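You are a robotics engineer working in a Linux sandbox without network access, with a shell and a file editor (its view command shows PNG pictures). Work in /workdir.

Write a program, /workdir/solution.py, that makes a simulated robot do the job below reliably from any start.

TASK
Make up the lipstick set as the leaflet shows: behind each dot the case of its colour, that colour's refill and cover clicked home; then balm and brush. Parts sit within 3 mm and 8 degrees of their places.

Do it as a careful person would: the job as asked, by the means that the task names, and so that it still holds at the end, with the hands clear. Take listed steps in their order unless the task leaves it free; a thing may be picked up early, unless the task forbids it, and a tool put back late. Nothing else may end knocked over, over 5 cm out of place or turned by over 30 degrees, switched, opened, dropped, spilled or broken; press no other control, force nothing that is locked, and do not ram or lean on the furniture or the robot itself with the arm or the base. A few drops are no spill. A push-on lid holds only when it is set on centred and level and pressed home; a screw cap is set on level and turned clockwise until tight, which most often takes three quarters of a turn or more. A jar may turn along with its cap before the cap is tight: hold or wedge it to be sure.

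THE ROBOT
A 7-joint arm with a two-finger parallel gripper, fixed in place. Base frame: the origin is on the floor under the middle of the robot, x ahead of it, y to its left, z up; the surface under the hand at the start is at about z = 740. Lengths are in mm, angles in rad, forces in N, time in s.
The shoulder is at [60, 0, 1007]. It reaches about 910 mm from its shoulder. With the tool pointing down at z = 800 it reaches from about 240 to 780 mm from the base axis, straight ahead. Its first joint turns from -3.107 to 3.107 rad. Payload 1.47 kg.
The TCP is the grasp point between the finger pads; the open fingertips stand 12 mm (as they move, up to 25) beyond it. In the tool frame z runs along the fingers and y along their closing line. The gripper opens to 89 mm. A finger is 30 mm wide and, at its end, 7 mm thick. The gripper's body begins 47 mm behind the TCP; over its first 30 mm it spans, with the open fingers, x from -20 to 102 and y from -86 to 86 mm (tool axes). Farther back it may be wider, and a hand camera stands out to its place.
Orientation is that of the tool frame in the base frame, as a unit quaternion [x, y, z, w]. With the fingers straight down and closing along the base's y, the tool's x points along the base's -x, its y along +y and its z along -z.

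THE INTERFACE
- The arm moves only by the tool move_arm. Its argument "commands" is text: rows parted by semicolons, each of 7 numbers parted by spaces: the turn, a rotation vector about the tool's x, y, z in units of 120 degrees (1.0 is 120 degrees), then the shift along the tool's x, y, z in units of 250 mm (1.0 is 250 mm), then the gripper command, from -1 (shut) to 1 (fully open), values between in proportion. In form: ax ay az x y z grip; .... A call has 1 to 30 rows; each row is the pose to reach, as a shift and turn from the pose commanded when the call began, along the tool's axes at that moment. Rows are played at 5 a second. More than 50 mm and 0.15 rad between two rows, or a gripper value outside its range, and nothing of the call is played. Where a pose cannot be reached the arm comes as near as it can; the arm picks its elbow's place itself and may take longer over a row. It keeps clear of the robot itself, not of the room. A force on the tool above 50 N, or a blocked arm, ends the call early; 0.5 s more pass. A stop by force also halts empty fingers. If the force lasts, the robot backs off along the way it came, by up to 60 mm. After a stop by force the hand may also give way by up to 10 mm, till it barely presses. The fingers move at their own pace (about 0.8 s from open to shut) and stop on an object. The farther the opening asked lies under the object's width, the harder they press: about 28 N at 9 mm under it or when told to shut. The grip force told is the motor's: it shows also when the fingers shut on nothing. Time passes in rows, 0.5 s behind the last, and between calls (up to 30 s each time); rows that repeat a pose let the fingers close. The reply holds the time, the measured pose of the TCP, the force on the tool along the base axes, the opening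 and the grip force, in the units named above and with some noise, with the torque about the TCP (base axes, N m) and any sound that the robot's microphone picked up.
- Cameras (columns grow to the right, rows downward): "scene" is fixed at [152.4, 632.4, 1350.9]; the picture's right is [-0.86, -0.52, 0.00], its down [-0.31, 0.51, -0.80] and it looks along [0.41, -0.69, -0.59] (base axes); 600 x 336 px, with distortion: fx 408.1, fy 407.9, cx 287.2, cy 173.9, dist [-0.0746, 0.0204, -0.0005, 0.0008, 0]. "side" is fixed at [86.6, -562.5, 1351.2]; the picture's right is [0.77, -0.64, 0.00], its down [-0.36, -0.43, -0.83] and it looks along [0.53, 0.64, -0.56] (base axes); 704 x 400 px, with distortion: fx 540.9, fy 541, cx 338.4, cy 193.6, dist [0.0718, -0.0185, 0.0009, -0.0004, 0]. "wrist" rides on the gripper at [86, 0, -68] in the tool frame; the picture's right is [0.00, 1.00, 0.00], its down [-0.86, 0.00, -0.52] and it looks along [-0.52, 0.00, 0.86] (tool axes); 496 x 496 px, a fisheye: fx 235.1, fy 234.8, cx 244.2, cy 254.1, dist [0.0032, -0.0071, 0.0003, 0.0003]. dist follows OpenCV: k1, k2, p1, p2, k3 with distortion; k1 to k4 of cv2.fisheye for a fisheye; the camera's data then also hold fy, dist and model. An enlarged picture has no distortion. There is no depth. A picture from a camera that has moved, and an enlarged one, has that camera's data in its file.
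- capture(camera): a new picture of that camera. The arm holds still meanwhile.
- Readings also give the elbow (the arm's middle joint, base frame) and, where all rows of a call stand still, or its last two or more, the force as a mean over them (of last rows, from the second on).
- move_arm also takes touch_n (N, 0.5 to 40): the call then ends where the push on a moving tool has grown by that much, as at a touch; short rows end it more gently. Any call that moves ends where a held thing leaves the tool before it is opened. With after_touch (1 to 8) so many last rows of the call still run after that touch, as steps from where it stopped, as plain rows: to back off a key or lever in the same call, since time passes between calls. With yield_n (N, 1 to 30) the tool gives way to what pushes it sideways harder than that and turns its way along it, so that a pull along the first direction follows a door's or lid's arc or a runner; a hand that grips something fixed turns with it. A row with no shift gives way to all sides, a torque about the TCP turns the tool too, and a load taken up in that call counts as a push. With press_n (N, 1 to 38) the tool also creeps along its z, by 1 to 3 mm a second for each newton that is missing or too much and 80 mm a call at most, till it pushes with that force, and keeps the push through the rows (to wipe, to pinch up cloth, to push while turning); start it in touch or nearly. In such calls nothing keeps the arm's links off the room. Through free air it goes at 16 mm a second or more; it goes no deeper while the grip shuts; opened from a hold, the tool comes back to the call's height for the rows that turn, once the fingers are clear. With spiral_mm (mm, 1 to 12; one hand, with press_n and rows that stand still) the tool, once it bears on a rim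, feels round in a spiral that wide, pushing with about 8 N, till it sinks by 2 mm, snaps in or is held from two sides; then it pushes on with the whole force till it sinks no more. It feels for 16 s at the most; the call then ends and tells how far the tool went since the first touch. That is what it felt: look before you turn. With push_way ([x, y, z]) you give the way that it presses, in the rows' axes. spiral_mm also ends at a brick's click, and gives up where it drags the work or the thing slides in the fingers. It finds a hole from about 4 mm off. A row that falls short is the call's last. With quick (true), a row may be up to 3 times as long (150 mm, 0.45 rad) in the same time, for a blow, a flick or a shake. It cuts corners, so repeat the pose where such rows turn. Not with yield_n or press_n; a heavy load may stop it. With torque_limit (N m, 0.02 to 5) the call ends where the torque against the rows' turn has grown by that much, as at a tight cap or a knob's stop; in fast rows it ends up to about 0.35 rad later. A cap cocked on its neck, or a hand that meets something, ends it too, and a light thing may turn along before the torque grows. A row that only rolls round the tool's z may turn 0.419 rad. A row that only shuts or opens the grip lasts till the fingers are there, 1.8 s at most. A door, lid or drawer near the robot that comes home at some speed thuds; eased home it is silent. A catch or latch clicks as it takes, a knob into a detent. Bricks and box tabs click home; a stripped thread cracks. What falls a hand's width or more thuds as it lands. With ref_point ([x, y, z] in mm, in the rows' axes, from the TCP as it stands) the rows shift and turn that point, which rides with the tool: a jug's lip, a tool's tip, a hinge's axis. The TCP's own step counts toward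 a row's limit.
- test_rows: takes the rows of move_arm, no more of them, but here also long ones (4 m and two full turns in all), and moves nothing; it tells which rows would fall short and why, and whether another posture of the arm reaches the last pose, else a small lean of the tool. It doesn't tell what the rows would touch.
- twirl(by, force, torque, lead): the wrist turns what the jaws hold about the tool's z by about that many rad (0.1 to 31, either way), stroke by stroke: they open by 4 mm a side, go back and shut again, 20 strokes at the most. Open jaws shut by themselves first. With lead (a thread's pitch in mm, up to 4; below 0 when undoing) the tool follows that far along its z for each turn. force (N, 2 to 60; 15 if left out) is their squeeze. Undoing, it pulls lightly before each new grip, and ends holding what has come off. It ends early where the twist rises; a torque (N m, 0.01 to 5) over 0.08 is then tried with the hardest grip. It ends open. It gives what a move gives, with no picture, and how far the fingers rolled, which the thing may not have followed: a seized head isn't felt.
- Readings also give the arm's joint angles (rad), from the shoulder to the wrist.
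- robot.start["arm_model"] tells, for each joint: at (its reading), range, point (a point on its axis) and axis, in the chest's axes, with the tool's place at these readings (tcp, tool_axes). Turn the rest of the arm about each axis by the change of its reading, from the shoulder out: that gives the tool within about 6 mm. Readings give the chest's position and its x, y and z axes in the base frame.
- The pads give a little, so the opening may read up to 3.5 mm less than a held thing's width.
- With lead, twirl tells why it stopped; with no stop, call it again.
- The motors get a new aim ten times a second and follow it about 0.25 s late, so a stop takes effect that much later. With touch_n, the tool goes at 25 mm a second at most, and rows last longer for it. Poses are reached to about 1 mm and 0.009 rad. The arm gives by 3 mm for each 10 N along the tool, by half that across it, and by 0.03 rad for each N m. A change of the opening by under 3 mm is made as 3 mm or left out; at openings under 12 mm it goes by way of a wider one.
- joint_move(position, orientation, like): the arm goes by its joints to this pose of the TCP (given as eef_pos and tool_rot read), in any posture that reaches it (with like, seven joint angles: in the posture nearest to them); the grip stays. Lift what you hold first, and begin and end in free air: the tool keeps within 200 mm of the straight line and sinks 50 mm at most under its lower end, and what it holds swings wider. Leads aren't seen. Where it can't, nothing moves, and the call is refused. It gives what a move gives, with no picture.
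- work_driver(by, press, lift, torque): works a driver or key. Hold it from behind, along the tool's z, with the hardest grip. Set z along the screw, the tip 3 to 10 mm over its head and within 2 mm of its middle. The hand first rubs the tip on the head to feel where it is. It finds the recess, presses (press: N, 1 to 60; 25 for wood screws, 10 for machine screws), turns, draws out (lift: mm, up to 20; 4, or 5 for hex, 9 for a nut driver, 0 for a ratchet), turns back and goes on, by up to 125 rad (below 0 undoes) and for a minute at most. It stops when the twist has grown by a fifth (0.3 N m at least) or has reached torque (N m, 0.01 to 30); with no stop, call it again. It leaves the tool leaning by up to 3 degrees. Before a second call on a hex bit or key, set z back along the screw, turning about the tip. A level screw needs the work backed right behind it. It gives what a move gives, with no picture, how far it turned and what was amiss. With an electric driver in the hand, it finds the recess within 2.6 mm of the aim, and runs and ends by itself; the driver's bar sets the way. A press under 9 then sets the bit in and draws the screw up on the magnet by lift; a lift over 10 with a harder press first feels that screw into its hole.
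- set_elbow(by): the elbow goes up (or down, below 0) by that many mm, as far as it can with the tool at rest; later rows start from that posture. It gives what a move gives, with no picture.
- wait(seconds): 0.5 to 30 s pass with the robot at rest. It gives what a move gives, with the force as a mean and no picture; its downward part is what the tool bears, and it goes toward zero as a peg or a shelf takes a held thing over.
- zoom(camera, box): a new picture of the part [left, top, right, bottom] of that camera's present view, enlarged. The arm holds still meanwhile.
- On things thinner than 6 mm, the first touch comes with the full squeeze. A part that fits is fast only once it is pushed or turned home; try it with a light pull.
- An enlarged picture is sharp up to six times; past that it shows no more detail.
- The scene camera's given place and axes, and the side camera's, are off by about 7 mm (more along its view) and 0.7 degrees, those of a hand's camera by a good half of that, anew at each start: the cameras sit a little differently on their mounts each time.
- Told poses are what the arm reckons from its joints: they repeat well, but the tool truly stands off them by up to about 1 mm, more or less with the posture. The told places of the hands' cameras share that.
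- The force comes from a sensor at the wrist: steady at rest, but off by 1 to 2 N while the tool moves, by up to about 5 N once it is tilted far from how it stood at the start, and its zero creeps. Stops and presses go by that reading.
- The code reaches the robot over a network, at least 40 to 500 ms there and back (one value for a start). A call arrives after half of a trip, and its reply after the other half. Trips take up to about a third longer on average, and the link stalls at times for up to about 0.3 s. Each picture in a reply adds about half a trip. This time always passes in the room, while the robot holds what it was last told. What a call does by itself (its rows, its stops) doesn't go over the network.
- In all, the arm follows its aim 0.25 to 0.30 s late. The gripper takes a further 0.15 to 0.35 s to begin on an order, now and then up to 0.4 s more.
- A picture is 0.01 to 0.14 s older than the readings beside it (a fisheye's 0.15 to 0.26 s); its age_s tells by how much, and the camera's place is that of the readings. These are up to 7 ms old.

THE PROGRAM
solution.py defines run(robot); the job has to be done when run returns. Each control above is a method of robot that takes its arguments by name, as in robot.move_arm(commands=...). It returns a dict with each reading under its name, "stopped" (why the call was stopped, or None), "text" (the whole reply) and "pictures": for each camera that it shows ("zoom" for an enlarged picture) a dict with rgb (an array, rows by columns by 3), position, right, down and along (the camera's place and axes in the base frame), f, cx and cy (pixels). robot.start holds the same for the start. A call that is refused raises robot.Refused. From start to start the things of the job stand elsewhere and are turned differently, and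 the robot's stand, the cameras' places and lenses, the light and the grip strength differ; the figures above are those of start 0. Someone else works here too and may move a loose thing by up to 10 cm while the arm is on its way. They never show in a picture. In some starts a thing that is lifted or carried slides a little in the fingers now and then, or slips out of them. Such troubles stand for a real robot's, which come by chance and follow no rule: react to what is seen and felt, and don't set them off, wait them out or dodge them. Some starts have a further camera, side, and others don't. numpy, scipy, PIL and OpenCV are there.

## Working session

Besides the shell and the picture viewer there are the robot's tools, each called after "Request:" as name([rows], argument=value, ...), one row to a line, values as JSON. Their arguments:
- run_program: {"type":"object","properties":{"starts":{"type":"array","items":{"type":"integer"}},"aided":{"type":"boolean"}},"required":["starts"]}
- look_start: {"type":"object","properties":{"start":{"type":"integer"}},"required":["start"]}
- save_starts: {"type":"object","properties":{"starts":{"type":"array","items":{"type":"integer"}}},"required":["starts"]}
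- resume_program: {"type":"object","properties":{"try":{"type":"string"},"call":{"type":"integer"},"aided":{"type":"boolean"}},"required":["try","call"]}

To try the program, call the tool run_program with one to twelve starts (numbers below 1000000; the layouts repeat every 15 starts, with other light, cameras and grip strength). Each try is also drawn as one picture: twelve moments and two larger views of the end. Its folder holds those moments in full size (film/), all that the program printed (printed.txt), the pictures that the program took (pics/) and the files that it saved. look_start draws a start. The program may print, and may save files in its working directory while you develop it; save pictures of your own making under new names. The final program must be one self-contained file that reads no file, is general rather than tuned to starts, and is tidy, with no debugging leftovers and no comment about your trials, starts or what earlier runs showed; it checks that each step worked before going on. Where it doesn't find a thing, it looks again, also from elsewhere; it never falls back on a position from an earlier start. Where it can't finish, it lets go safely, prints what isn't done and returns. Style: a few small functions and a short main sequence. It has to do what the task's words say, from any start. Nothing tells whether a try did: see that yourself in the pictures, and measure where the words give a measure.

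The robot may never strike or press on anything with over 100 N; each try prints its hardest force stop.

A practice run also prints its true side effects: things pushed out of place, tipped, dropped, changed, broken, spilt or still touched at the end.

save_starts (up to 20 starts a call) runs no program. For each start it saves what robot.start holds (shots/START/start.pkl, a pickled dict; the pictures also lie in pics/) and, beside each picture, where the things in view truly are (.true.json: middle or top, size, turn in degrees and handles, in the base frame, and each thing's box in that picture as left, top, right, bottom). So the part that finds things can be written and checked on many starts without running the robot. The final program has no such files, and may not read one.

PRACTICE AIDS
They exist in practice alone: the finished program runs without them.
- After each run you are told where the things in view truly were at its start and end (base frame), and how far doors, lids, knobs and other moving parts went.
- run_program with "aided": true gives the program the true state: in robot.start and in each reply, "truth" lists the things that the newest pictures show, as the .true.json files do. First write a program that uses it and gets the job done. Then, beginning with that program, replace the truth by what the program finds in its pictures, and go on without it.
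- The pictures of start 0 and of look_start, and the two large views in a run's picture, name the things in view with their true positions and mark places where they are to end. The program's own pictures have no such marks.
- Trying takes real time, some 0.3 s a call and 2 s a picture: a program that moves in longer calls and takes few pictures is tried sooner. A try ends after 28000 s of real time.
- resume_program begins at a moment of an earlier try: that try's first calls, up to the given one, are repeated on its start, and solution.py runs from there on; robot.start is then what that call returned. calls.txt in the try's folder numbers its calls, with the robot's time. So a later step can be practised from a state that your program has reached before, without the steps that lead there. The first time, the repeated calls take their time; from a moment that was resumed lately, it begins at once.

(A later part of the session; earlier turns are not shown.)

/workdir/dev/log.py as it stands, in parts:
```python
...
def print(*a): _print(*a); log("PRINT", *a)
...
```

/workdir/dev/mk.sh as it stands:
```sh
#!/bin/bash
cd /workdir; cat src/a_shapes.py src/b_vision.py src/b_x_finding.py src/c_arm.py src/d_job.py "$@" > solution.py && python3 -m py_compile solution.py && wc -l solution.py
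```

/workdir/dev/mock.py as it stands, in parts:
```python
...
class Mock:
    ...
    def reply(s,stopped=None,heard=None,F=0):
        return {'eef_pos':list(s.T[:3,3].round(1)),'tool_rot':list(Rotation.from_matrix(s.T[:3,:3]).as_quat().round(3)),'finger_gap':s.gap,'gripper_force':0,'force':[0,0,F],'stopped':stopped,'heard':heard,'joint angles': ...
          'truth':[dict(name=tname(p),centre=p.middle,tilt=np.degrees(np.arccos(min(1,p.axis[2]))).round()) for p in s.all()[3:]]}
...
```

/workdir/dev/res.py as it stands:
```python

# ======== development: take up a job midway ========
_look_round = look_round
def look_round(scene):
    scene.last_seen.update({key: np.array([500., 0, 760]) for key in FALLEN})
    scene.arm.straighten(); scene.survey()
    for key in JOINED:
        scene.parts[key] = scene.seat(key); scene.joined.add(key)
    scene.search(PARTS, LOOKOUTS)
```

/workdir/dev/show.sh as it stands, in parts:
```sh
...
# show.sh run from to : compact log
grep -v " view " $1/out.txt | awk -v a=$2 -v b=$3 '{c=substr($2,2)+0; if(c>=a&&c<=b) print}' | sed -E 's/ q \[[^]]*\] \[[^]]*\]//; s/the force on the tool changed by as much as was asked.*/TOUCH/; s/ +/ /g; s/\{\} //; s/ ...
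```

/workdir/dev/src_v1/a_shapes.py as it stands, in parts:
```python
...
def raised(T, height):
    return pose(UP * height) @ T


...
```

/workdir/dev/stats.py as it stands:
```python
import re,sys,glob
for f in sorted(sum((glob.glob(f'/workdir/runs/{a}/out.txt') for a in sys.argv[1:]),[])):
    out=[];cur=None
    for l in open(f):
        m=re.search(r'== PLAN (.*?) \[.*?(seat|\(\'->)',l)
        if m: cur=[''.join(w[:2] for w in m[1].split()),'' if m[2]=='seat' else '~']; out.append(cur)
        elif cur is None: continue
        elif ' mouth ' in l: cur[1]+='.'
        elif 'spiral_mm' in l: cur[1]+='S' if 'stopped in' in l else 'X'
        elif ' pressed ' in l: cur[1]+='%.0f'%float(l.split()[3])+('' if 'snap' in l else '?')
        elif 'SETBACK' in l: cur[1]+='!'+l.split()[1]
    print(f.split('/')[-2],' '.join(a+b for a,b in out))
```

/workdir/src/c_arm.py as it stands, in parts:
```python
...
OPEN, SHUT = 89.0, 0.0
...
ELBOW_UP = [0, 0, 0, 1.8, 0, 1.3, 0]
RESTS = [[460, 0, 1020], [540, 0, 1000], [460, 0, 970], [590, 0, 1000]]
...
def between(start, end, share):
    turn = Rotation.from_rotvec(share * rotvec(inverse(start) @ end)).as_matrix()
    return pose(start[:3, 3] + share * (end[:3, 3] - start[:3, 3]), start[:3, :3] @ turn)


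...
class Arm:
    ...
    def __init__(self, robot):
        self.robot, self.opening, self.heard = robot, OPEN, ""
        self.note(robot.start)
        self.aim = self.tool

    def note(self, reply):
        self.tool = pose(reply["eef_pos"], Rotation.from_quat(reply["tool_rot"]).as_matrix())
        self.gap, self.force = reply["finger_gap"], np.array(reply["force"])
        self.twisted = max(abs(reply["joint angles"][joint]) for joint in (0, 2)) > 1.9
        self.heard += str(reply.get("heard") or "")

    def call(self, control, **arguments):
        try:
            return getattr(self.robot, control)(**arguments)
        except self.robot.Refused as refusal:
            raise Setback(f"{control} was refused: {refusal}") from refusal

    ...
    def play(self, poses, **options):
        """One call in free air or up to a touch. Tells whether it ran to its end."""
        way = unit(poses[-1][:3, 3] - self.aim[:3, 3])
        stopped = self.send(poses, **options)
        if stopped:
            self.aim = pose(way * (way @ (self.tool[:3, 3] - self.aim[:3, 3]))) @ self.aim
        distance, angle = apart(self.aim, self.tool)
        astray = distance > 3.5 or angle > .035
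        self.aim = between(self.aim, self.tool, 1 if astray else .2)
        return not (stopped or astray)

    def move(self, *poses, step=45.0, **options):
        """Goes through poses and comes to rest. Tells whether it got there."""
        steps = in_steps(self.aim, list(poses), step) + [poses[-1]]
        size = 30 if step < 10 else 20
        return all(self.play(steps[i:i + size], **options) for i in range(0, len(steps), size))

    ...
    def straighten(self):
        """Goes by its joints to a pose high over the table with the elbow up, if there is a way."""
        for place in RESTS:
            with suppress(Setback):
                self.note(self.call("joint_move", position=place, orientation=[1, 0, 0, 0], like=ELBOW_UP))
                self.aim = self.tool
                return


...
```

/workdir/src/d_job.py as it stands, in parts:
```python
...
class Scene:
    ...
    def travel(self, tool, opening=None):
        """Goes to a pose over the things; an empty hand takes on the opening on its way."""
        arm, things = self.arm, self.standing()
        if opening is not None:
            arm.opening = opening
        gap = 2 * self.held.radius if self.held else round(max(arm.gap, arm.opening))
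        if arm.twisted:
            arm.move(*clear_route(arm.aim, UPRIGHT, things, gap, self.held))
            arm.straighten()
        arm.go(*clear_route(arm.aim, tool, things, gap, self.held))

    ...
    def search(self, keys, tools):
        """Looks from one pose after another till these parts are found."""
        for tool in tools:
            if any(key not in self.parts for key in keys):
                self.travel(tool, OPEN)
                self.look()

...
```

```bash
cd /workdir && python3 dev/stats.py '027_*' | cut -c1-330; awk '{c=substr($2,2)+0; if(c>=303&&c<=330) print}' runs/027_start113/out.txt | grep -v " view \|seen" | sed -E 's/the force on the tool changed by as much as was asked.*/TOUCH/; s/ +/ /g; s/\{\} //' | cut -c1-260
```

```text
027_start113 puca.. orca!c94 orca..S pica!c132 pica~!c149 pica~ pica. reca!c201 reca. pure!c236 pure~ pure~ pure.18 orre~ orre!c320 orre!c323 orre!c326 orre!c329 orre!c332 pire!c333 pire!c336 pire!c339 pire!c342 pire!c345 rere!c346 rere!c349 rere!c352 rere!c355 rere!c358 orre!c359 orre!c362 orre!c365 orre!c368 orre!c371 pire!c37
027_start114 puca. orca. pica!c93 reca!c107 reca~ reca~ reca.. pure!c182 pure.13 orre~!c215 orre~ orre~ orre!c261 orre~ orre.14 pire.14 rere!c344 rere~ rere~ rere.13 puco~ puco!c434 puco~ puco.14 orco.13 pico.15 reco.14 ba. br.
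027_start115 puca!c48 puca. orca!c86 orca~ orca~ orca.. pica!c162 pica. reca. pure!c212 pure.14 orre!c252 orre~ orre~ orre.14 pire!c321!c325!c325!c327!c327!c329!c329!c331!c331 rere.13!c355!c355!c357!c357!c359!c359!c361!c361!c363!c363 puco~ puco.15 orco.14 reco~!c437 reco~ reco.15 ba. br..S!c539!c539!c541!c541!c543!c543!c545!c545
027_start116 puca. orca!c72 orca~ orca.. pica!c130 pica..S reca!c168 reca!c180 reca~ reca. pure.15 orre!c263 orre~ orre.14 pire!c322 pire~ pire~ pire.15 rere.16 puco!c423 puco~ puco~ puco.14 orco~ orco.15 pico.16 reco..18 ba. br.
027_start117 puca!c50 puca~ puca~ puca..S orca!c125 orca. pica!c157 pica~ pica. reca!c207!c211 ba!c228 reca~ reca~ reca!c282!c286 reca~ reca~ reca. pure!c363 pure.16 orre!c404!c408!c408!c410!c410!c412!c412!c414!c414 pire.15 rere.16!c470!c470!c472!c472!c474!c474!c476!c476!c478!c478 puco.16 pico~ pico.14 reco.15 ba. br.!c612!c612!
 517.0 c303 mv 15 [ 633.4 -161. 831.1] [ 61.8 -30.1 0. ] F [-0.7 -1. -0.8] g 26.8 0.1 q [ 0.3 0.8 -0.5 1.4 -0.2 1.2 -1.1] [1.2 0.9] 
 518.5 c306 mv 2 [ 633.2 -161.2 831.3] [ 61.2 -30. 0.1] F [-0.9 -1.3 -0.6] g 26.8 0.1 q [ 0.2 0.8 -0.5 1.4 -0.2 1.2 -1.1] [1.3 0.9] 
 521.7 c307 mv 13 {'touch_n': 4.0} [ 633. -160.6 776.1] [ 61.2 -30. 0.1] F [-0.4 -0.9 -0.6] g 26.8 0.1 q [ 0.2 0.9 -0.5 1.5 -0.1 1.1 -1.1] [1.2 0.9] 
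 523.1 c308 mv 4 {'touch_n': 3.5} [ 633.4 -160.4 770.7] [ 61.2 -30. 0.1] F [-0.7 -0.8 -0.6] g 26.8 0.0 q [ 0.2 0.9 -0.5 1.5 -0.1 1.1 -1.1] [1.2 0.9] 
 523.1 c308 forget ('refill', 'orange')
 524.9 c309 mv 3 [ 633.4 -160.4 770.7] [ 61.2 -30. 0.1] F [-0.8 -0.8 -0.7] g 16.0 28.1 q [ 0.2 0.9 -0.5 1.5 -0.1 1.1 -1.1] [1.2 0.9] 
 526.1 c310 mv 3 [ 633.1 -160.4 833.9] [ 61.2 -30. 0.1] F [-0.5 -1. -1.1] g 16.0 28.0 q [ 0.2 0.8 -0.5 1.4 -0.2 1.2 -1.1] [1.3 0.9] 
 530.8 c311 mv 20 [ 610.5 -160.9 834.2] [-48.4 51.5 0.2] F [-1. -0.8 -0.3] g 16.0 27.3 q [ 0.6 0.7 -0.5 2.1 1.3 -0.4 -0.4] [ 0.5 -2.4] 
 532.2 c312 mv 4 [ 608.7 -160.3 831.5] [-59.7 60.3 0. ] F [-0.4 -0.5 -0.3] g 16.0 27.9 q [ 0.6 0.9 -0.5 1.9 1.7 -0.6 -0.5] [ 0.8 -2.5] 
 532.2 c314 grip orange refill foot [-13.71 0. 34.12] -> [-13.59 0.29 34.03] turn [ 0. -0.2 0. ] [447.63 0.87 1. ] err [-0.07 -0.12 -0.65] tilt 0
 535.8 c315 mv 13 {'touch_n': 4.0} [ 608.4 -160.4 778.5] [-59.6 60.3 0.1] F [-0.9 -0.6 -0.9] g 16.0 27.8 q [ 0.6 1. -0.5 1.9 1.7 -0.6 -0.4] [ 0.9 -2.6] 
 538.0 c316 mv 9 {'touch_n': 3.5} [ 609.3 -160. 767.8] [-59.6 60.3 0.1] F [-0.7 -0.3 0.4] g 16.0 28.3 q [ 0.6 1.1 -0.5 1.9 1.7 -0.6 -0.3] [ 0.9 -2.6] stopped in row 8: TOUCH
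 539.0 c317 mv 2 [ 609.2 -160.3 767.8] [-59.7 60.3 0. ] F [-0.7 -0.2 -0.1] g 16.0 27.9 q [ 0.6 1.1 -0.5 1.9 1.7 -0.6 -0.3] [ 0.9 -2.6] 
 540.6 c318 mv 3 [ 609.2 -160.3 767.8] [-59.7 60.3 0. ] F [-0.5 -0.6 -0.6] g 26.8 0.1 q [ 0.6 1.1 -0.5 1.9 1.7 -0.6 -0.3] [ 0.9 -2.6] 
 541.8 c319 mv 3 [ 608.3 -160.2 838.4] [-59.7 60.3 0. ] F [-0.7 -0.7 -0.5] g 26.8 0.0 q [ 0.6 0.9 -0.5 1.9 1.7 -0.6 -0.5] [ 0.8 -2.5] 
 541.8 c319 == PLAN orange refill [ 620.43 -180.12 767.51] [-15. -0. 0.] -> seat cost 0.0
 545.1 c320 mv 14 [ 619.6 -179.3 839. ] [-18.4 4.9 0.1] F [-0.6 -0.4 -0.3] g 26.8 0.1 q [-0.5 1.2 0.7 0.6 2.4 -1.4 -2.9] [ 0.8 -0. ] 
 545.1 c320 SETBACK the arm was stopped on its way
 546.0 c321 mv 2 [ 619.3 -178.8 838.5] [-18.4 4.8 -0. ] F [-0.5 -0.4 -0.1] g 26.8 0.2 q [-0.5 1.2 0.7 0.6 2.4 -1.4 -2.9] [ 0.8 -0. ] 
 546.0 c322 == PLAN orange refill [ 620.43 -180.12 767.51] [-15. -0. 0.] -> seat cost 0.0
 547.5 c323 mv 4 [ 619.4 -178.5 839. ] [-18. 4.3 0.2] F [-0.7 -0.6 -0.3] g 26.8 0.0 q [-0.4 1.3 0.7 0.4 2.4 -1.4 -3. ] [ 0.8 -0. ] 
 547.5 c323 SETBACK the arm was stopped on its way
 548.5 c324 mv 2 [ 619.3 -178.4 838.7] [-17.8 4.3 0.2] F [-0.9 -0.5 -0.5] g 26.8 0.0 q [-0.4 1.3 0.7 0.4 2.4 -1.4 -3. ] [0.8 0. ] 
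 548.5 c325 == PLAN orange refill [ 620.43 -180.12 767.51] [-15. -0. 0.] -> seat cost 0.0
 550.0 c326 mv 4 [ 618.7 -178.2 838.1] [-17.8 4.1 0.2] F [-1. -0.7 -0.6] g 26.8 0.0 q [-0.4 1.3 0.7 0.5 2.4 -1.4 -3. ] [0.8 0. ] 
 550.0 c326 SETBACK the arm was stopped on its way
 551.0 c327 mv 2 [ 618.6 -178.3 838.2] [-18. 4.1 0.2] F [-1. -0.9 -0.7] g 26.8 0.1 q [-0.4 1.3 0.7 0.5 2.4 -1.4 -3. ] [ 0.8 -0. ] 
 551.0 c328 == PLAN orange refill [ 620.43 -180.12 767.51] [-15. -0. 0.] -> seat cost 0.0
 552.4 c329 mv 4 [ 618.9 -178.4 837.4] [-18. 4.1 0.2] F [-0.5 -0.8 -0.6] g 26.8 0.0 q [-0.4 1.3 0.7 0.4 2.4 -1.4 -3. ] [ 0.8 -0. ] 
 552.4 c329 SETBACK the arm was stopped on its way
 553.4 c330 mv 2 [ 618.8 -178.4 838. ] [-18. 4.1 0.2] F [-0.4 -0.6 -0.5] g 26.8 0.1 q [-0.4 1.3 0.7 0.5 2.4 -1.4 -3. ] [ 0.8 -0. ] 
```

View /workdir/runs/027_start113/film.png

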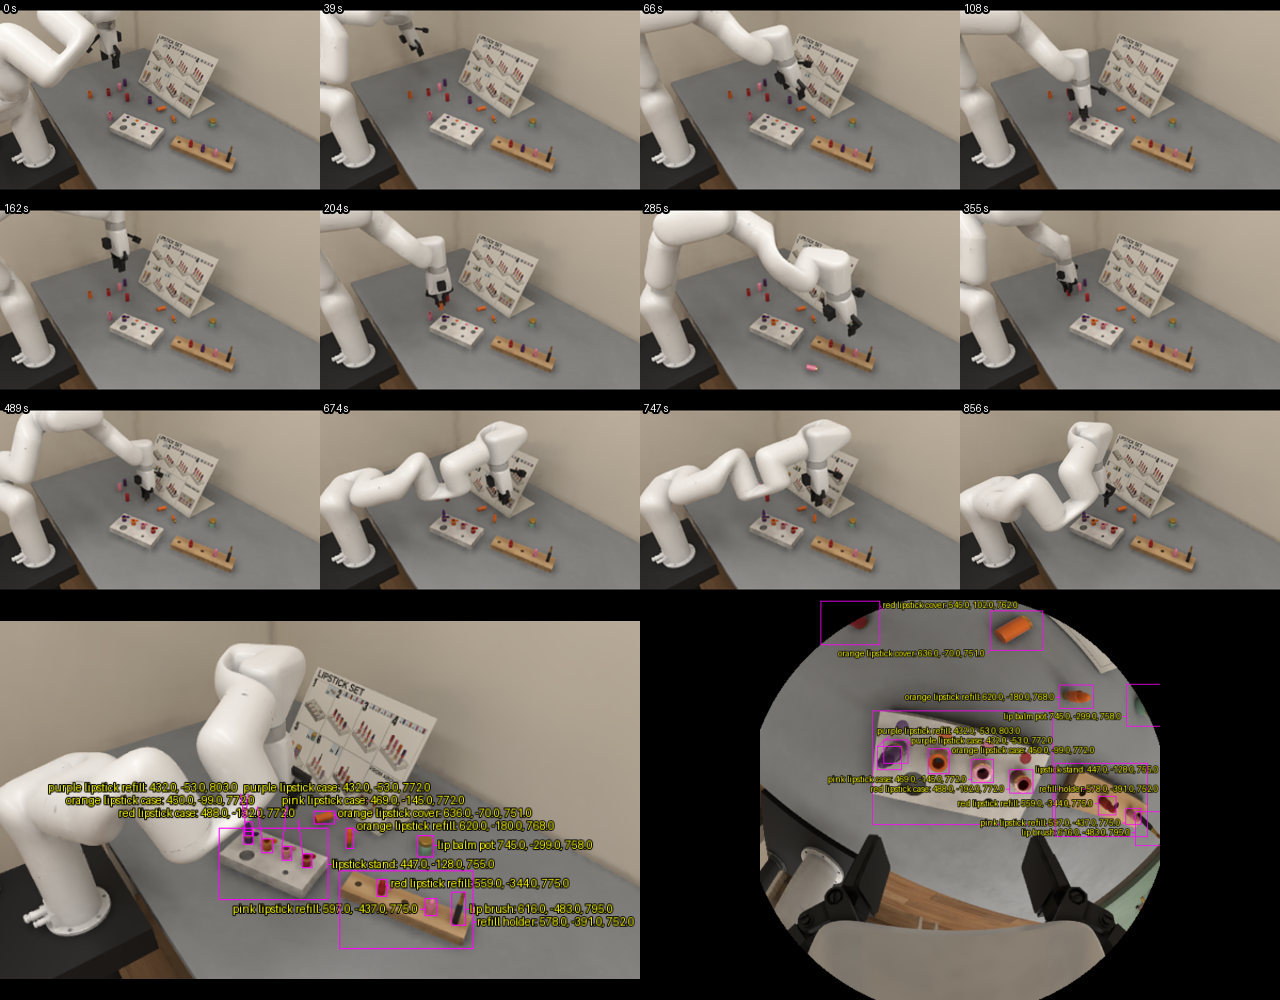

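```bash
cd /workdir && cat > dev/t11.py <<'E'
exec(open('/workdir/dev/t.py').read())
import re
for f in sorted(glob.glob('/workdir/runs/0[12]*/out.txt')):
    rows=[]
    for l in open(f):
        m=re.search(r' c(\d+) +mv (\d+) \{.*?\} \[([^]]*)\] \[([^]]*)\].* q \[([^]]*)\] \[([^]]*)\]',l)
        if m: rows.append((int(m[1]),*[np.array(m[i].split(),float) for i in (3,4,5,6)]))
    last=-9
    for i,(c,p,a,q,w) in enumerate(rows):
        if q[5]<.45 and c>last+25:
            last=c; j=min(range(i,min(i+6,len(rows))),key=lambda k:rows[k][3][5])
            print(f.split('/')[-2],c,rows[i-1][1].round(),rows[i-1][2].round(),'->',rows[j][1].round(),rows[j][2].round(),rows[j][3],rows[j][4])
E
python3 dev/t11.py | cut -c1-190
```

```text
Traceback (most recent call last):
  File "/workdir/dev/t11.py", line 7, in <module>
    if m: rows.append((int(m[1]),*[np.array(m[i].split(),float) for i in (3,4,5,6)]))
                                   ~~~~~~~~^^^^^^^^^^^^^^^^^^^^
ValueError: could not convert string to float: '459.9,'
```

```bash
cd /workdir && sed -i "s/m\[i\].split()/m[i].replace(',',' ').split()/; s#0\[12\]\*/#0[12]*/#" dev/t11.py && python3 dev/t11.py | grep -v "^010\|^009" | cut -c1-190
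```

```text
011_start0 296 [456. 231. 834.] [119. -40.  -0.] -> [449. 233. 836.] [-1. 26.  0.] [ 0.2  0.   0.3  2.5 -0.9  0.3  1.4] [ 0.3 -1.4]
011_start0 382 [557.  37. 879.] [0. 1. 0.] -> [645. 207. 831.] [-1. 45.  0.] [ 0.7  0.5 -0.5  1.9 -1.8  0.1  2.2] [ 0.2 -2.1]
011_start1 172 [ 593. -356.  892.] [ 92. -26.   0.] -> [ 614. -413.  777.] [113. -30.  -0.] [-0.5  0.8 -0.2  1.7 -0.5  0.3 -2.1] [0.4 1.9]
011_start1 277 [660. 140. 827.] [103.   0.  -0.] -> [658. 151. 831.] [-33.  34.   0.] [ 1.   0.6 -0.7  2.  -0.2  0.4  1.3] [ 0.6 -1.7]
011_start2 259 [555. 371. 833.] [126. -40.  -0.] -> [549. 373. 837.] [ 1. 26. -0.] [ 1.2  0.5 -0.5  2.  -0.1  0.4  0.9] [ 0.5 -1.2]
011_start3 199 [ 555. -119.  834.] [-109.  -30.    0.] -> [ 596. -121.  834.] [17. 27.  0.] [-0.6  0.3  0.4  2.2  0.6  0.2 -1.1] [0.3 1.3]
012_start10 230 [692.  25. 872.] [-15.   1.   0.] -> [635. 367. 776.] [ 8. 45. -0.] [ 1.2  0.9 -0.8  1.8 -0.8 -0.2  1.5] [ 0.3 -2. ]
012_start11 220 [443. -56. 773.] [-57.   0.   0.] -> [443. -57. 767.] [-57.   0.   0.] [-0.1  0.1 -0.1  2.6  0.   0.4  0.8] [ 0.4 -0.8]
012_start11 304 [576. 146. 833.] [110. -40.   0.] -> [586. 168. 837.] [-14.  26.  -0.] [ 0.7  0.3 -0.4  2.2 -0.5  0.3  1.1] [ 0.4 -1.3]
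012_start12 297 [540. 390. 925.] [-0. 15.  0.] -> [672. 331. 776.] [67. 45.  0.] [-0.3  1.1  0.8  1.7 -0.1  0.1 -1. ] [0.5 1.9]
012_start13 238 [ 545. -382.  836.] [52. 20. 14.] -> [ 546. -376.  837.] [-85.  39.   3.] [ 0.5  1.  -1.1  2.   0.8  0.3  0.6] [ 0.5 -1.9]
012_start13 303 [451. -42. 872.] [-0.  1. -0.] -> [650. 375. 775.] [ 6. 45. -0.] [ 1.3  1.1 -0.7  1.7  1.1  0.  -0.1] [ 0.3 -1.9]
012_start14 153 [370.  -3. 823.] [-15.   8.   0.] -> [370.  -3. 823.] [-15.   8.   0.] [ 0.2 -0.4 -0.2  2.9 -0.3  0.4  0.5] [ 0.4 -0.3]
012_start14 233 [412.  80. 844.] [60. 15. -0.] -> [413.  80. 825.] [60. 15. -0.] [ 0.3 -0.2 -0.1  2.7  0.4  0.4 -1.3] [0.4 1.3]
012_start14 311 [390.  38. 874.] [30. 17. -0.] -> [388.  37. 857.] [30. 17. -0.] [ 0.2 -0.5 -0.2  2.9  0.2  0.4 -0.6] [0.4 0.7]
012_start5 188 [ 484. -285.  838.] [ 56. -20.  14.] -> [ 485. -276.  838.] [-75.  28.   4.] [ 0.3  0.3 -0.9  2.4 -0.5  0.2  1.3] [ 0.4 -1.6]
012_start8 416 [397. -96. 905.] [30. 15. -0.] -> [396. -95. 829.] [30. 15. -0.] [ 0.4 -0.3 -0.9  2.8 -0.1  0.4 -0.8] [0.5 1.2]
013_start14 146 [370.  -5. 823.] [15.  8.  0.] -> [370.  -4. 823.] [15.  8. -0.] [ 0.1 -0.4 -0.2  2.9 -0.1  0.4 -0.3] [0.4 0.4]
013_start14 224 [412.  82. 844.] [60. 15.  0.] -> [412.  82. 824.] [60. 15.  0.] [ 0.2 -0.2 -0.1  2.7  0.5  0.4 -1.3] [0.4 1.3]
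013_start5 80 [393. 232. 834.] [123. -40.   0.] -> [388. 233. 837.] [ 1. 25.  0.] [ 0.  -0.2  0.6  2.7 -0.7  0.3  1.3] [ 0.3 -1.5]
013_start5 109 [412. 252. 834.] [124. -40.  -0.] -> [408. 253. 837.] [ 0. 25. -0.] [ 0.1 -0.   0.5  2.6 -0.9  0.3  1.4] [ 0.3 -1.5]
013_start8 110 [381. 165. 859.] [144. -30.   0.] -> [368. 183. 832.] [-173.  -40.   -0.] [ 0.2 -0.2  0.3  2.8 -2.   0.2 -0.8] [0.3 0.8]
013_start8 231 [ 634. -161.  834.] [ 61. -30.  -0.] -> [ 628. -144.  834.] [-60.  36.   0.] [ 0.8  0.7 -1.   2.1  0.1  0.3  1. ] [ 0.5 -1.8]
013_start8 453 [397. -96. 905.] [30. 15. -0.] -> [398. -95. 803.] [30. 15. -0.] [-0.1 -0.1 -0.2  2.8  0.5  0.3 -1.3] [0.4 1.3]
014_start0 328 [509. -72. 833.] [-138.  -40.   -0.] -> [ 433. -140.  836.] [-12.  17.   0.] [ 0.3 -0.2 -0.7  2.7 -0.2  0.2 -0. ] [0.2 0.3]
014_start0 481 [560.  36. 879.] [-0.  1.  0.] -> [644. 206. 776.] [-1. 45.  0.] [ 1.1  0.9 -0.9  2.1 -0.4 -0.4  1.2] [ 0.3 -2.4]
014_start1 207 [ 594. -356.  891.] [ 92. -26.   0.] -> [ 615. -413.  777.] [113. -30.   0.] [-0.4  0.8 -0.3  1.7 -0.4  0.3 -2.2] [0.4 1.9]
014_start1 308 [660. 139. 827.] [103.  -0.  -0.] -> [656. 150. 831.] [-34.  34.   0.] [ 1.1  0.6 -0.8  2.  -0.2  0.4  1.2] [ 0.6 -1.7]
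014_start1 436 [576. 150. 834.] [105. -40.   0.] -> [572. 155. 837.] [-16.  26.  -0.] [ 0.9  0.3 -0.6  2.3 -0.4  0.3  1. ] [ 0.4 -1.3]
014_start2 337 [508.  95. 824.] [15.  9. -0.] -> [507.  95. 822.] [15.  9. -0.] [ 0.   0.1  0.2  2.4 -0.   0.4 -0. ] [0.4 0.1]
014_start2 366 [556. 371. 833.] [126. -40.   0.] -> [550. 372. 839.] [ 1. 26.  0.] [ 1.   0.5 -0.3  2.  -0.4  0.4  1. ] [ 0.5 -1.2]
015_start4 175 [428.  34. 855.] [ 0. -0.  0.] -> [454. -88. 832.] [152. -35.   0.] [ 0.  -0.1 -0.3  2.6 -2.   0.1 -1.1] [0.2 0.4]
015_start4 309 [558. 205. 834.] [111. -40.   0.] -> [548. 212. 836.] [-7. 28.  0.] [ 0.8  0.2 -0.4  2.3 -0.8  0.2  1.3] [ 0.3 -1.4]
015_start6 257 [ 539. -130.  925.] [-0. 15. -0.] -> [ 612. -182.  838.] [-52.  45.   0.] [-0.1  0.4 -0.2  2.1 -1.6  0.4  2.1] [ 0.4 -2.1]
015_start6 340 [ 558. -362.  832.] [54. 35. -0.] -> [ 564. -354.  877.] [-82.  46.   0.] [ 0.7  1.2 -1.3  2.   0.9  0.4  0.6] [ 0.7 -2. ]
015_start7 128 [445.  51. 833.] [-59. -40.  -0.] -> [426.  43. 838.] [59. 31. -0.] [ 0.8 -0.3 -0.8  2.8  0.8  0.4 -1.8] [0.6 2. ]
015_start7 254 [ 286. -121.  826.] [10.  0.  0.] -> [ 286. -121.  772.] [10.  0.  0.] [-0.1 -0.3 -0.5  3.  -0.3  0.4 -0.4] [0.4 0.7]
015_start7 469 [615. 212. 834.] [110. -40.  -0.] -> [611. 214. 837.] [-14.  26.  -0.] [ 0.8  0.4 -0.4  2.1 -0.4  0.4  1. ] [ 0.4 -1.2]
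016_start10 290 [691.  25. 872.] [-15.   1.   0.] -> [635. 367. 775.] [ 9. 45. -0.] [ 1.2  0.9 -0.8  1.8 -0.8 -0.2  1.5] [ 0.3 -2. ]
016_start12 113 [447. 226. 832.] [169. -40.  -0.] -> [448. 243. 837.] [42. 14.  0.] [ 0.2  0.1  0.3  2.5  0.1  0.4 -0.2] [0.4 0.3]
016_start12 365 [ 437. -144.  833.] [-110.  -40.    0.] -> [ 432. -155.  837.] [14. 26. -0.] [ 0.1 -0.1 -0.5  2.7  0.8  0.3 -1.4] [0.3 1.5]
016_start12 424 [590. 189. 834.] [104. -40.  -0.] -> [547. 209. 837.] [-16.  26.   0.] [ 0.6  0.2 -0.2  2.3 -0.7  0.4  1.3] [ 0.4 -1.4]
016_start12 489 [656. 260. 831.] [-115.  -40.    0.] -> [657. 260. 776.] [-115.  -40.    0.] [0.2 0.7 0.2 1.8 1.1 0.4 1.3] [ 0.5 -1.2]
016_start6 444 [486. -84. 884.] [ 45.   0. -12.] -> [490. -89. 800.] [ 45.   0. -12.] [ 0.8  0.2 -1.   2.5  0.1  0.3 -1. ] [0.4 0.7]
016_start6 499 [ 414. -135.  781.] [72.  0. -3.] -> [ 414. -135.  768.] [72.  0. -3.] [ 1.6 -0.3 -2.   2.6 -0.6  0.4 -1.2] [0.4 1.6]
016_start6 553 [513. -96. 884.] [-118.    0.   12.] -> [517. -99. 806.] [-118.   -0.   12.] [-0.1  0.2 -0.1  2.4 -0.1  0.3  2. ] [ 0.3 -2. ]
016_start7 55 [724. 273. 861.] [-1.  8.  2.] -> [633. 188. 808.] [60. 36.  0.] [-0.3  0.6  0.6  2.   0.7  0.2 -1.5] [0.5 1.8]
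016_start7 311 [ 401. -339.  828.] [45.  4. -0.] -> [ 405. -334.  851.] [-92.  35.   0.] [ 0.8  0.5 -1.4  2.5 -0.2  0.2  1.3] [ 0.5 -1.9]
017_start13 262 [436. 144. 834.] [110. -40.  -0.] -> [431. 155. 836.] [-14.  26.  -0.] [ 0.3 -0.1  0.1  2.7 -0.9  0.3  1.5] [ 0.3 -1.5]
017_start13 494 [534.  -5. 871.] [-0.  0.  0.] -> [650. 375. 777.] [ 7. 45.  0.] [ 1.2  1.  -0.6  1.8  0.6 -0.1  0.3] [ 0.3 -1.9]
017_start15 311 [406. -52. 830.] [77. -0.  0.] -> [407. -51. 776.] [77. -0.  0.] [ 0.1  0.  -0.2  2.7  0.   0.4 -1.5] [0.5 1.5]
017_start15 457 [454. 232. 833.] [119. -40.  -0.] -> [448. 233. 838.] [-1. 26. -0.] [ 0.1  0.   0.5  2.5 -0.9  0.3  1.4] [ 0.3 -1.4]
017_start15 539 [556.  36. 879.] [0. 0. 0.] -> [645. 206. 830.] [-1. 45. -0.] [ 0.4  0.5 -0.1  2.  -1.8  0.2  2.1] [ 0.2 -2.1]
017_start16 192 [ 595. -353.  892.] [ 92. -26.   0.] -> [ 615. -412.  777.] [113. -30.   0.] [-0.5  0.8 -0.2  1.7 -0.6  0.3 -2. ] [0.4 1.9]
017_start16 354 [640. 140. 827.] [103.  -0.  -0.] -> [638. 150. 831.] [-33.  34.  -0.] [ 0.9  0.5 -0.6  2.  -0.6  0.4  1.5] [ 0.6 -1.8]
017_start18 206 [ 642. -136.  834.] [ 76. -40.   0.] -> [ 641. -122.  836.] [-46.  26.   0.] [ 0.3  0.5 -0.5  2.1 -0.2  0.3  0.8] [ 0.4 -1.2]
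017_start18 351 [369. -37. 786.] [78.  0.  0.] -> [369. -38. 780.] [78.  0.  0.] [ 0.3 -0.1 -0.5  2.8 -0.1  0.4 -1.4] [0.4 1.5]
017_start18 377 [368. -39. 780.] [78. -0.  0.] -> [360. -77. 780.] [77. -0.  0.] [ 0.2 -0.1 -0.5  2.8 -0.2  0.4 -1.5] [0.4 1.6]
019_start103 190 [ 520. -398.  832.] [49. 20. -4.] -> [ 526. -394.  832.] [-88.  42.  -1.] [ 0.5  1.2 -1.2  2.   0.9  0.4  0.6] [ 0.6 -2. ]
019_start103 258 [533.  -6. 872.] [-0.  0.  0.] -> [649. 372. 776.] [ 6. 45.  0.] [ 1.3  1.  -0.7  1.7  0.9 -0.1  0.1] [ 0.3 -1.9]
024_start101 59 [596. 170. 834.] [106. -40.   0.] -> [592. 175. 837.] [-15.  26.  -0.] [ 0.9  0.3 -0.5  2.2 -0.4  0.3  1. ] [ 0.4 -1.2]
026_start105 353 [558.  36. 879.] [0. 1. 0.] -> [645. 207. 776.] [-0. 45. -0.] [ 1.3  1.1 -1.2  2.  -1.  -0.5  1.9] [ 0.3 -2.4]
026_start106 182 [ 596. -355.  892.] [ 92. -26.  -0.] -> [ 616. -414.  777.] [113. -30.  -0.] [-0.5  0.8 -0.2  1.7 -0.5  0.3 -2.1] [0.4 1.9]
026_start106 283 [660. 140. 826.] [103.   0.   0.] -> [658. 151. 831.] [-34.  34.   0.] [ 1.1  0.7 -0.8  2.  -0.2  0.4  1.2] [ 0.6 -1.7]
026_start107 233 [507.  95. 823.] [15.  9. -0.] -> [508.  95. 823.] [15.  9. -0.] [ 0.1  0.1  0.1  2.4 -0.   0.4 -0.1] [0.4 0.1]
026_start107 260 [556. 371. 834.] [125. -40.   0.] -> [549. 373. 837.] [ 1. 26. -0.] [ 1.1  0.5 -0.4  2.  -0.3  0.4  1. ] [ 0.5 -1.2]
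027_start113 311 [ 633. -160.  834.] [ 61. -30.   0.] -> [ 609. -160.  832.] [-60.  60.   0.] [ 0.6  0.9 -0.5  1.9  1.7 -0.6 -0.5] [ 0.8 -2.5]
027_start113 337 [ 613. -178.  887.] [-17.   4.   1.] -> [ 614. -176.  887.] [-17.   5.   1.] [-0.5  1.3  1.3  0.5  1.9 -1.6 -2.9] [0.9 0. ]
027_start113 363 [ 585. -234.  888.] [-22.   3.  -0.] -> [ 590. -223.  890.] [-21.   3.   0.] [-0.6  1.3  1.4  0.5  1.8 -1.7 -2.9] [0.9 0. ]
027_start113 389 [ 581. -250.  893.] [-25.   4.   0.] -> [ 581. -250.  893.] [-25.   4.   0.] [-0.6  1.3  1.4  0.4  1.8 -1.7 -2.9] [0.9 0. ]
027_start113 415 [606. 158. 900.] [21.  2. -0.] -> [605. 159. 899.] [21.  2. -0.] [ 0.1  1.3  1.3  0.5  2.  -1.7 -2.9] [1.  0.1]
027_start113 441 [656. -40. 902.] [-1.  9. -0.] -> [656. -40. 902.] [-1.  9. -0.] [-0.3  1.3  1.6  0.5  1.6 -1.6 -2.9] [0.8 0.1]
027_start113 467 [ 629. -225.  898.] [-20.  12.  -0.] -> [ 629. -225.  898.] [-20.  12.  -0.] [-0.6  1.3  1.6  0.5  1.6 -1.6 -2.9] [0.7 0. ]
027_start113 493 [ 594. -172.  905.] [-8.  1. -0.] -> [ 594. -173.  904.] [-9.  1. -0.] [-0.5  1.3  1.2  0.5  2.1 -1.7 -3. ] [1.  0.2]
027_start113 519 [ 583. -218.  908.] [-16.   2.  -0.] -> [ 582. -223.  909.] [-16.   2.  -1.] [-0.5  1.3  1.2  0.4  2.  -1.7 -3. ] [1.  0.1]
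027_start113 545 [ 587. -223.  917.] [-17.   4.  -1.] -> [ 587. -224.  917.] [-18.   4.  -1.] [-0.6  1.2  1.2  0.4  2.  -1.7 -3. ] [1.  0.1]
027_start113 571 [603. 144. 925.] [21.  2. -1.] -> [604. 146. 924.] [21.  2. -1.] [ 0.1  1.2  1.   0.4  2.2 -1.6 -3. ] [1.  0.1]
027_start113 597 [645.   3. 929.] [ 4.  8. -1.] -> [649. -20. 929.] [ 2.  9. -0.] [-0.2  1.2  1.4  0.5  1.8 -1.6 -2.9] [0.9 0.1]
027_start113 623 [ 635. -181.  929.] [-15.  12.  -0.] -> [ 633. -194.  928.] [-16.  12.  -0.] [-0.5  1.3  1.6  0.5  1.6 -1.6 -2.9] [0.8 0. ]
027_start114 136 [516.  74. 833.] [ 97. -40.   0.] -> [516.  76. 838.] [-24.  24.   0.] [ 0.2  0.1 -0.   2.5 -0.7  0.3  1.3] [ 0.3 -1.3]
027_start114 234 [ 639. -200.  827.] [71. -0.  0.] -> [ 642. -194.  832.] [-66.  35.   0.] [ 0.6  0.7 -0.9  2.   0.1  0.3  1. ] [ 0.6 -1.7]
027_start114 376 [519.  66. 834.] [ 98. -40.  -0.] -> [516.  77. 836.] [-24.  24.   0.] [ 1.5  0.2 -1.3  2.5 -0.3  0.2  1. ] [ 0.3 -1.3]
027_start114 408 [594. 139. 872.] [132. -33.   0.] -> [588. 178. 777.] [161. -40.  -0.] [ 1.1  0.6 -0.8  2.2 -1.2  0.1 -1.1] [0.4 0.9]
027_start115 119 [434. 231. 834.] [121. -40.  -0.] -> [428. 233. 838.] [-0. 25.  0.] [ 0.5 -0.   0.1  2.6 -0.9  0.3  1.4] [ 0.3 -1.4]
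027_start115 364 [691.  24. 872.] [-0.  1.  0.] -> [636. 367. 770.] [ 9. 45. -0.] [ 1.2  0.9 -0.8  1.8 -0.9 -0.2  1.7] [ 0.3 -2.1]
027_start116 332 [434. -59. 772.] [-22.  -0.   0.] -> [434. -59. 767.] [-22.  -0.   0.] [-0.3  0.1  0.1  2.6 -0.   0.4  0.3] [ 0.4 -0.2]
027_start116 452 [474. 209. 833.] [116. -40.  -0.] -> [471. 215. 837.] [-8. 24. -0.] [ 0.3  0.1  0.2  2.5 -0.8  0.4  1.3] [ 0.4 -1.3]
027_start117 71 [539. 261. 827.] [118.  -0.   0.] -> [534. 270. 832.] [-18.  34.   0.] [ 1.6  0.6 -1.   2.3 -0.2  0.3  1.3] [ 0.5 -1.9]
027_start117 265 [514. 175. 834.] [110. -40.  -0.] -> [526. 205. 838.] [-14.  26.   0.] [ 0.8  0.2 -0.3  2.3 -0.7  0.4  1.3] [ 0.4 -1.4]
027_start117 304 [436. 101. 772.] [ 8. -0. -0.] -> [436. 101. 766.] [ 8. -0. -0.] [ 0.3  0.2 -0.   2.5  0.   0.4  0.1] [ 0.4 -0.1]
027_start117 385 [561.  -4. 852.] [-45.  30.   0.] -> [560.  -4. 845.] [-45.  30.   0.] [ 0.3  0.2 -0.2  2.3 -0.9  0.4  1.7] [ 0.5 -1.7]
027_start117 502 [569. -13. 879.] [-0.  1. -0.] -> [656. 255. 775.] [65. 45. -0.] [-0.4  0.9  0.8  1.9  0.6  0.1 -1.6] [0.6 2.1]
```

```bash
cd /workdir && python3 - <<'E'
p='src/c_arm.py'; s=open(p).read()
def rep(a,b):
    global s
    assert s.count(a)==1,a
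    s=s.replace(a,b)
rep('''        self.robot, self.opening, self.heard = robot, OPEN, ""
''','''        self.robot, self.opening, self.heard, self.twisted = robot, OPEN, "", True
''')
rep('''        self.twisted = max(abs(reply["joint angles"][joint]) for joint in (0, 2)) > 1.9
''','''        swing, _, upper_roll, _, lower_roll, bend, _ = reply["joint angles"]
        self.twisted |= max(abs(swing), abs(upper_roll)) > 1.9 or bend < 0 and abs(lower_roll) > 1.3
''')
rep('''        self.aim = between(self.aim, self.tool, 1 if astray else .2)
''','''        self.aim = between(self.aim, self.tool, 1 if astray else .2)
        self.twisted |= astray and not stopped
''')
rep('''        """Goes by its joints to a pose high over the table with the elbow up, if there is a way."""
        for place in RESTS:
            with suppress(Setback):
                self.note(self.call("joint_move", position=place, orientation=[1, 0, 0, 0], like=ELBOW_UP))
                self.aim = self.tool
                return
''','''        """Rises, and goes by its joints to a pose with the elbow up. Tells whether there was a way."""
        self.move(raised(self.aim, max(0, 970 - self.aim[2, 3])))
        for place in RESTS:
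            with suppress(Setback):
                self.note(self.call("joint_move", position=place, orientation=[1, 0, 0, 0], like=ELBOW_UP))
                self.aim, self.twisted = self.tool, False
                break
        return not self.twisted
''')
open(p,'w').write(s)
p='src/d_job.py'; s=open(p).read()
rep('''        if arm.twisted:
''','''        if arm.twisted and not arm.straighten():
''')
rep('''    scene.arm.straighten()
''','')
open(p,'w').write(s)
E
sed -i 's/scene.arm.straighten(); //' dev/res.py; cat dev/pv.py; python3 dev/pv.py 027_start115:324 027_start115:325 027_start117:407 027_start117:408; grep -h "seen pink refill" runs/027_start115/out.txt | tail -1;  grep -h "seen orange refill" runs/027_start117/out.txt | tail -1; grep -h survey runs/027_start11[57]/out.txt
```

```text
exec(open('/workdir/dev/t.py').read())
# pv.py run:call ...  draws the views taken at these calls
ims=[]
for a in sys.argv[1:]:
    run,c=a.split(':')
    for d in load(run):
        if d['calls']==int(c):
            v,things,held=logged(d); ims.append(draw(v,[t for t in things if t.turned]+[held],1.0,others=things))
tile(ims,min(3,len(ims)),'/workdir/v/a.png')
 552.9 c325   seen pink refill [775.55 152.83 748.  ] [-0.16  0.99  0.  ] True [848.87   0.86   0.94] err [-0.45 -1.17  0.  ] tilt 90
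 929.2 c408   seen orange refill [589.59 -67.43 747.83] [ 0.96 -0.27  0.05] True [708.42   0.84   0.98] err [ 0.59 -1.43 -0.17] tilt 90
  28.8 c15 survey {'leaflet': (array([852.13,  14.81, 871.86]), np.float64(-90.6)), 'stand': (array([633.44,  72.96, 740.  ]), np.float64(129.8)), 'holder': (array([ 660.57, -219.98,  740.  ]), np.float64(82.4))} ['purple', 'orange', 'pink', 'red'] [ 4.7  -1.22 -0.69]
  34.8 c15 survey {'leaflet': (array([829.37,  43.84, 871.86]), np.float64(-90.7)), 'stand': (array([497.13,   7.09, 740.  ]), np.float64(-4.3)), 'holder': (array([ 547.05, -206.5 ,  740.  ]), np.float64(56.0))} ['purple', 'orange', 'pink', 'red'] [ 4.05  0.85 -2.51]
```

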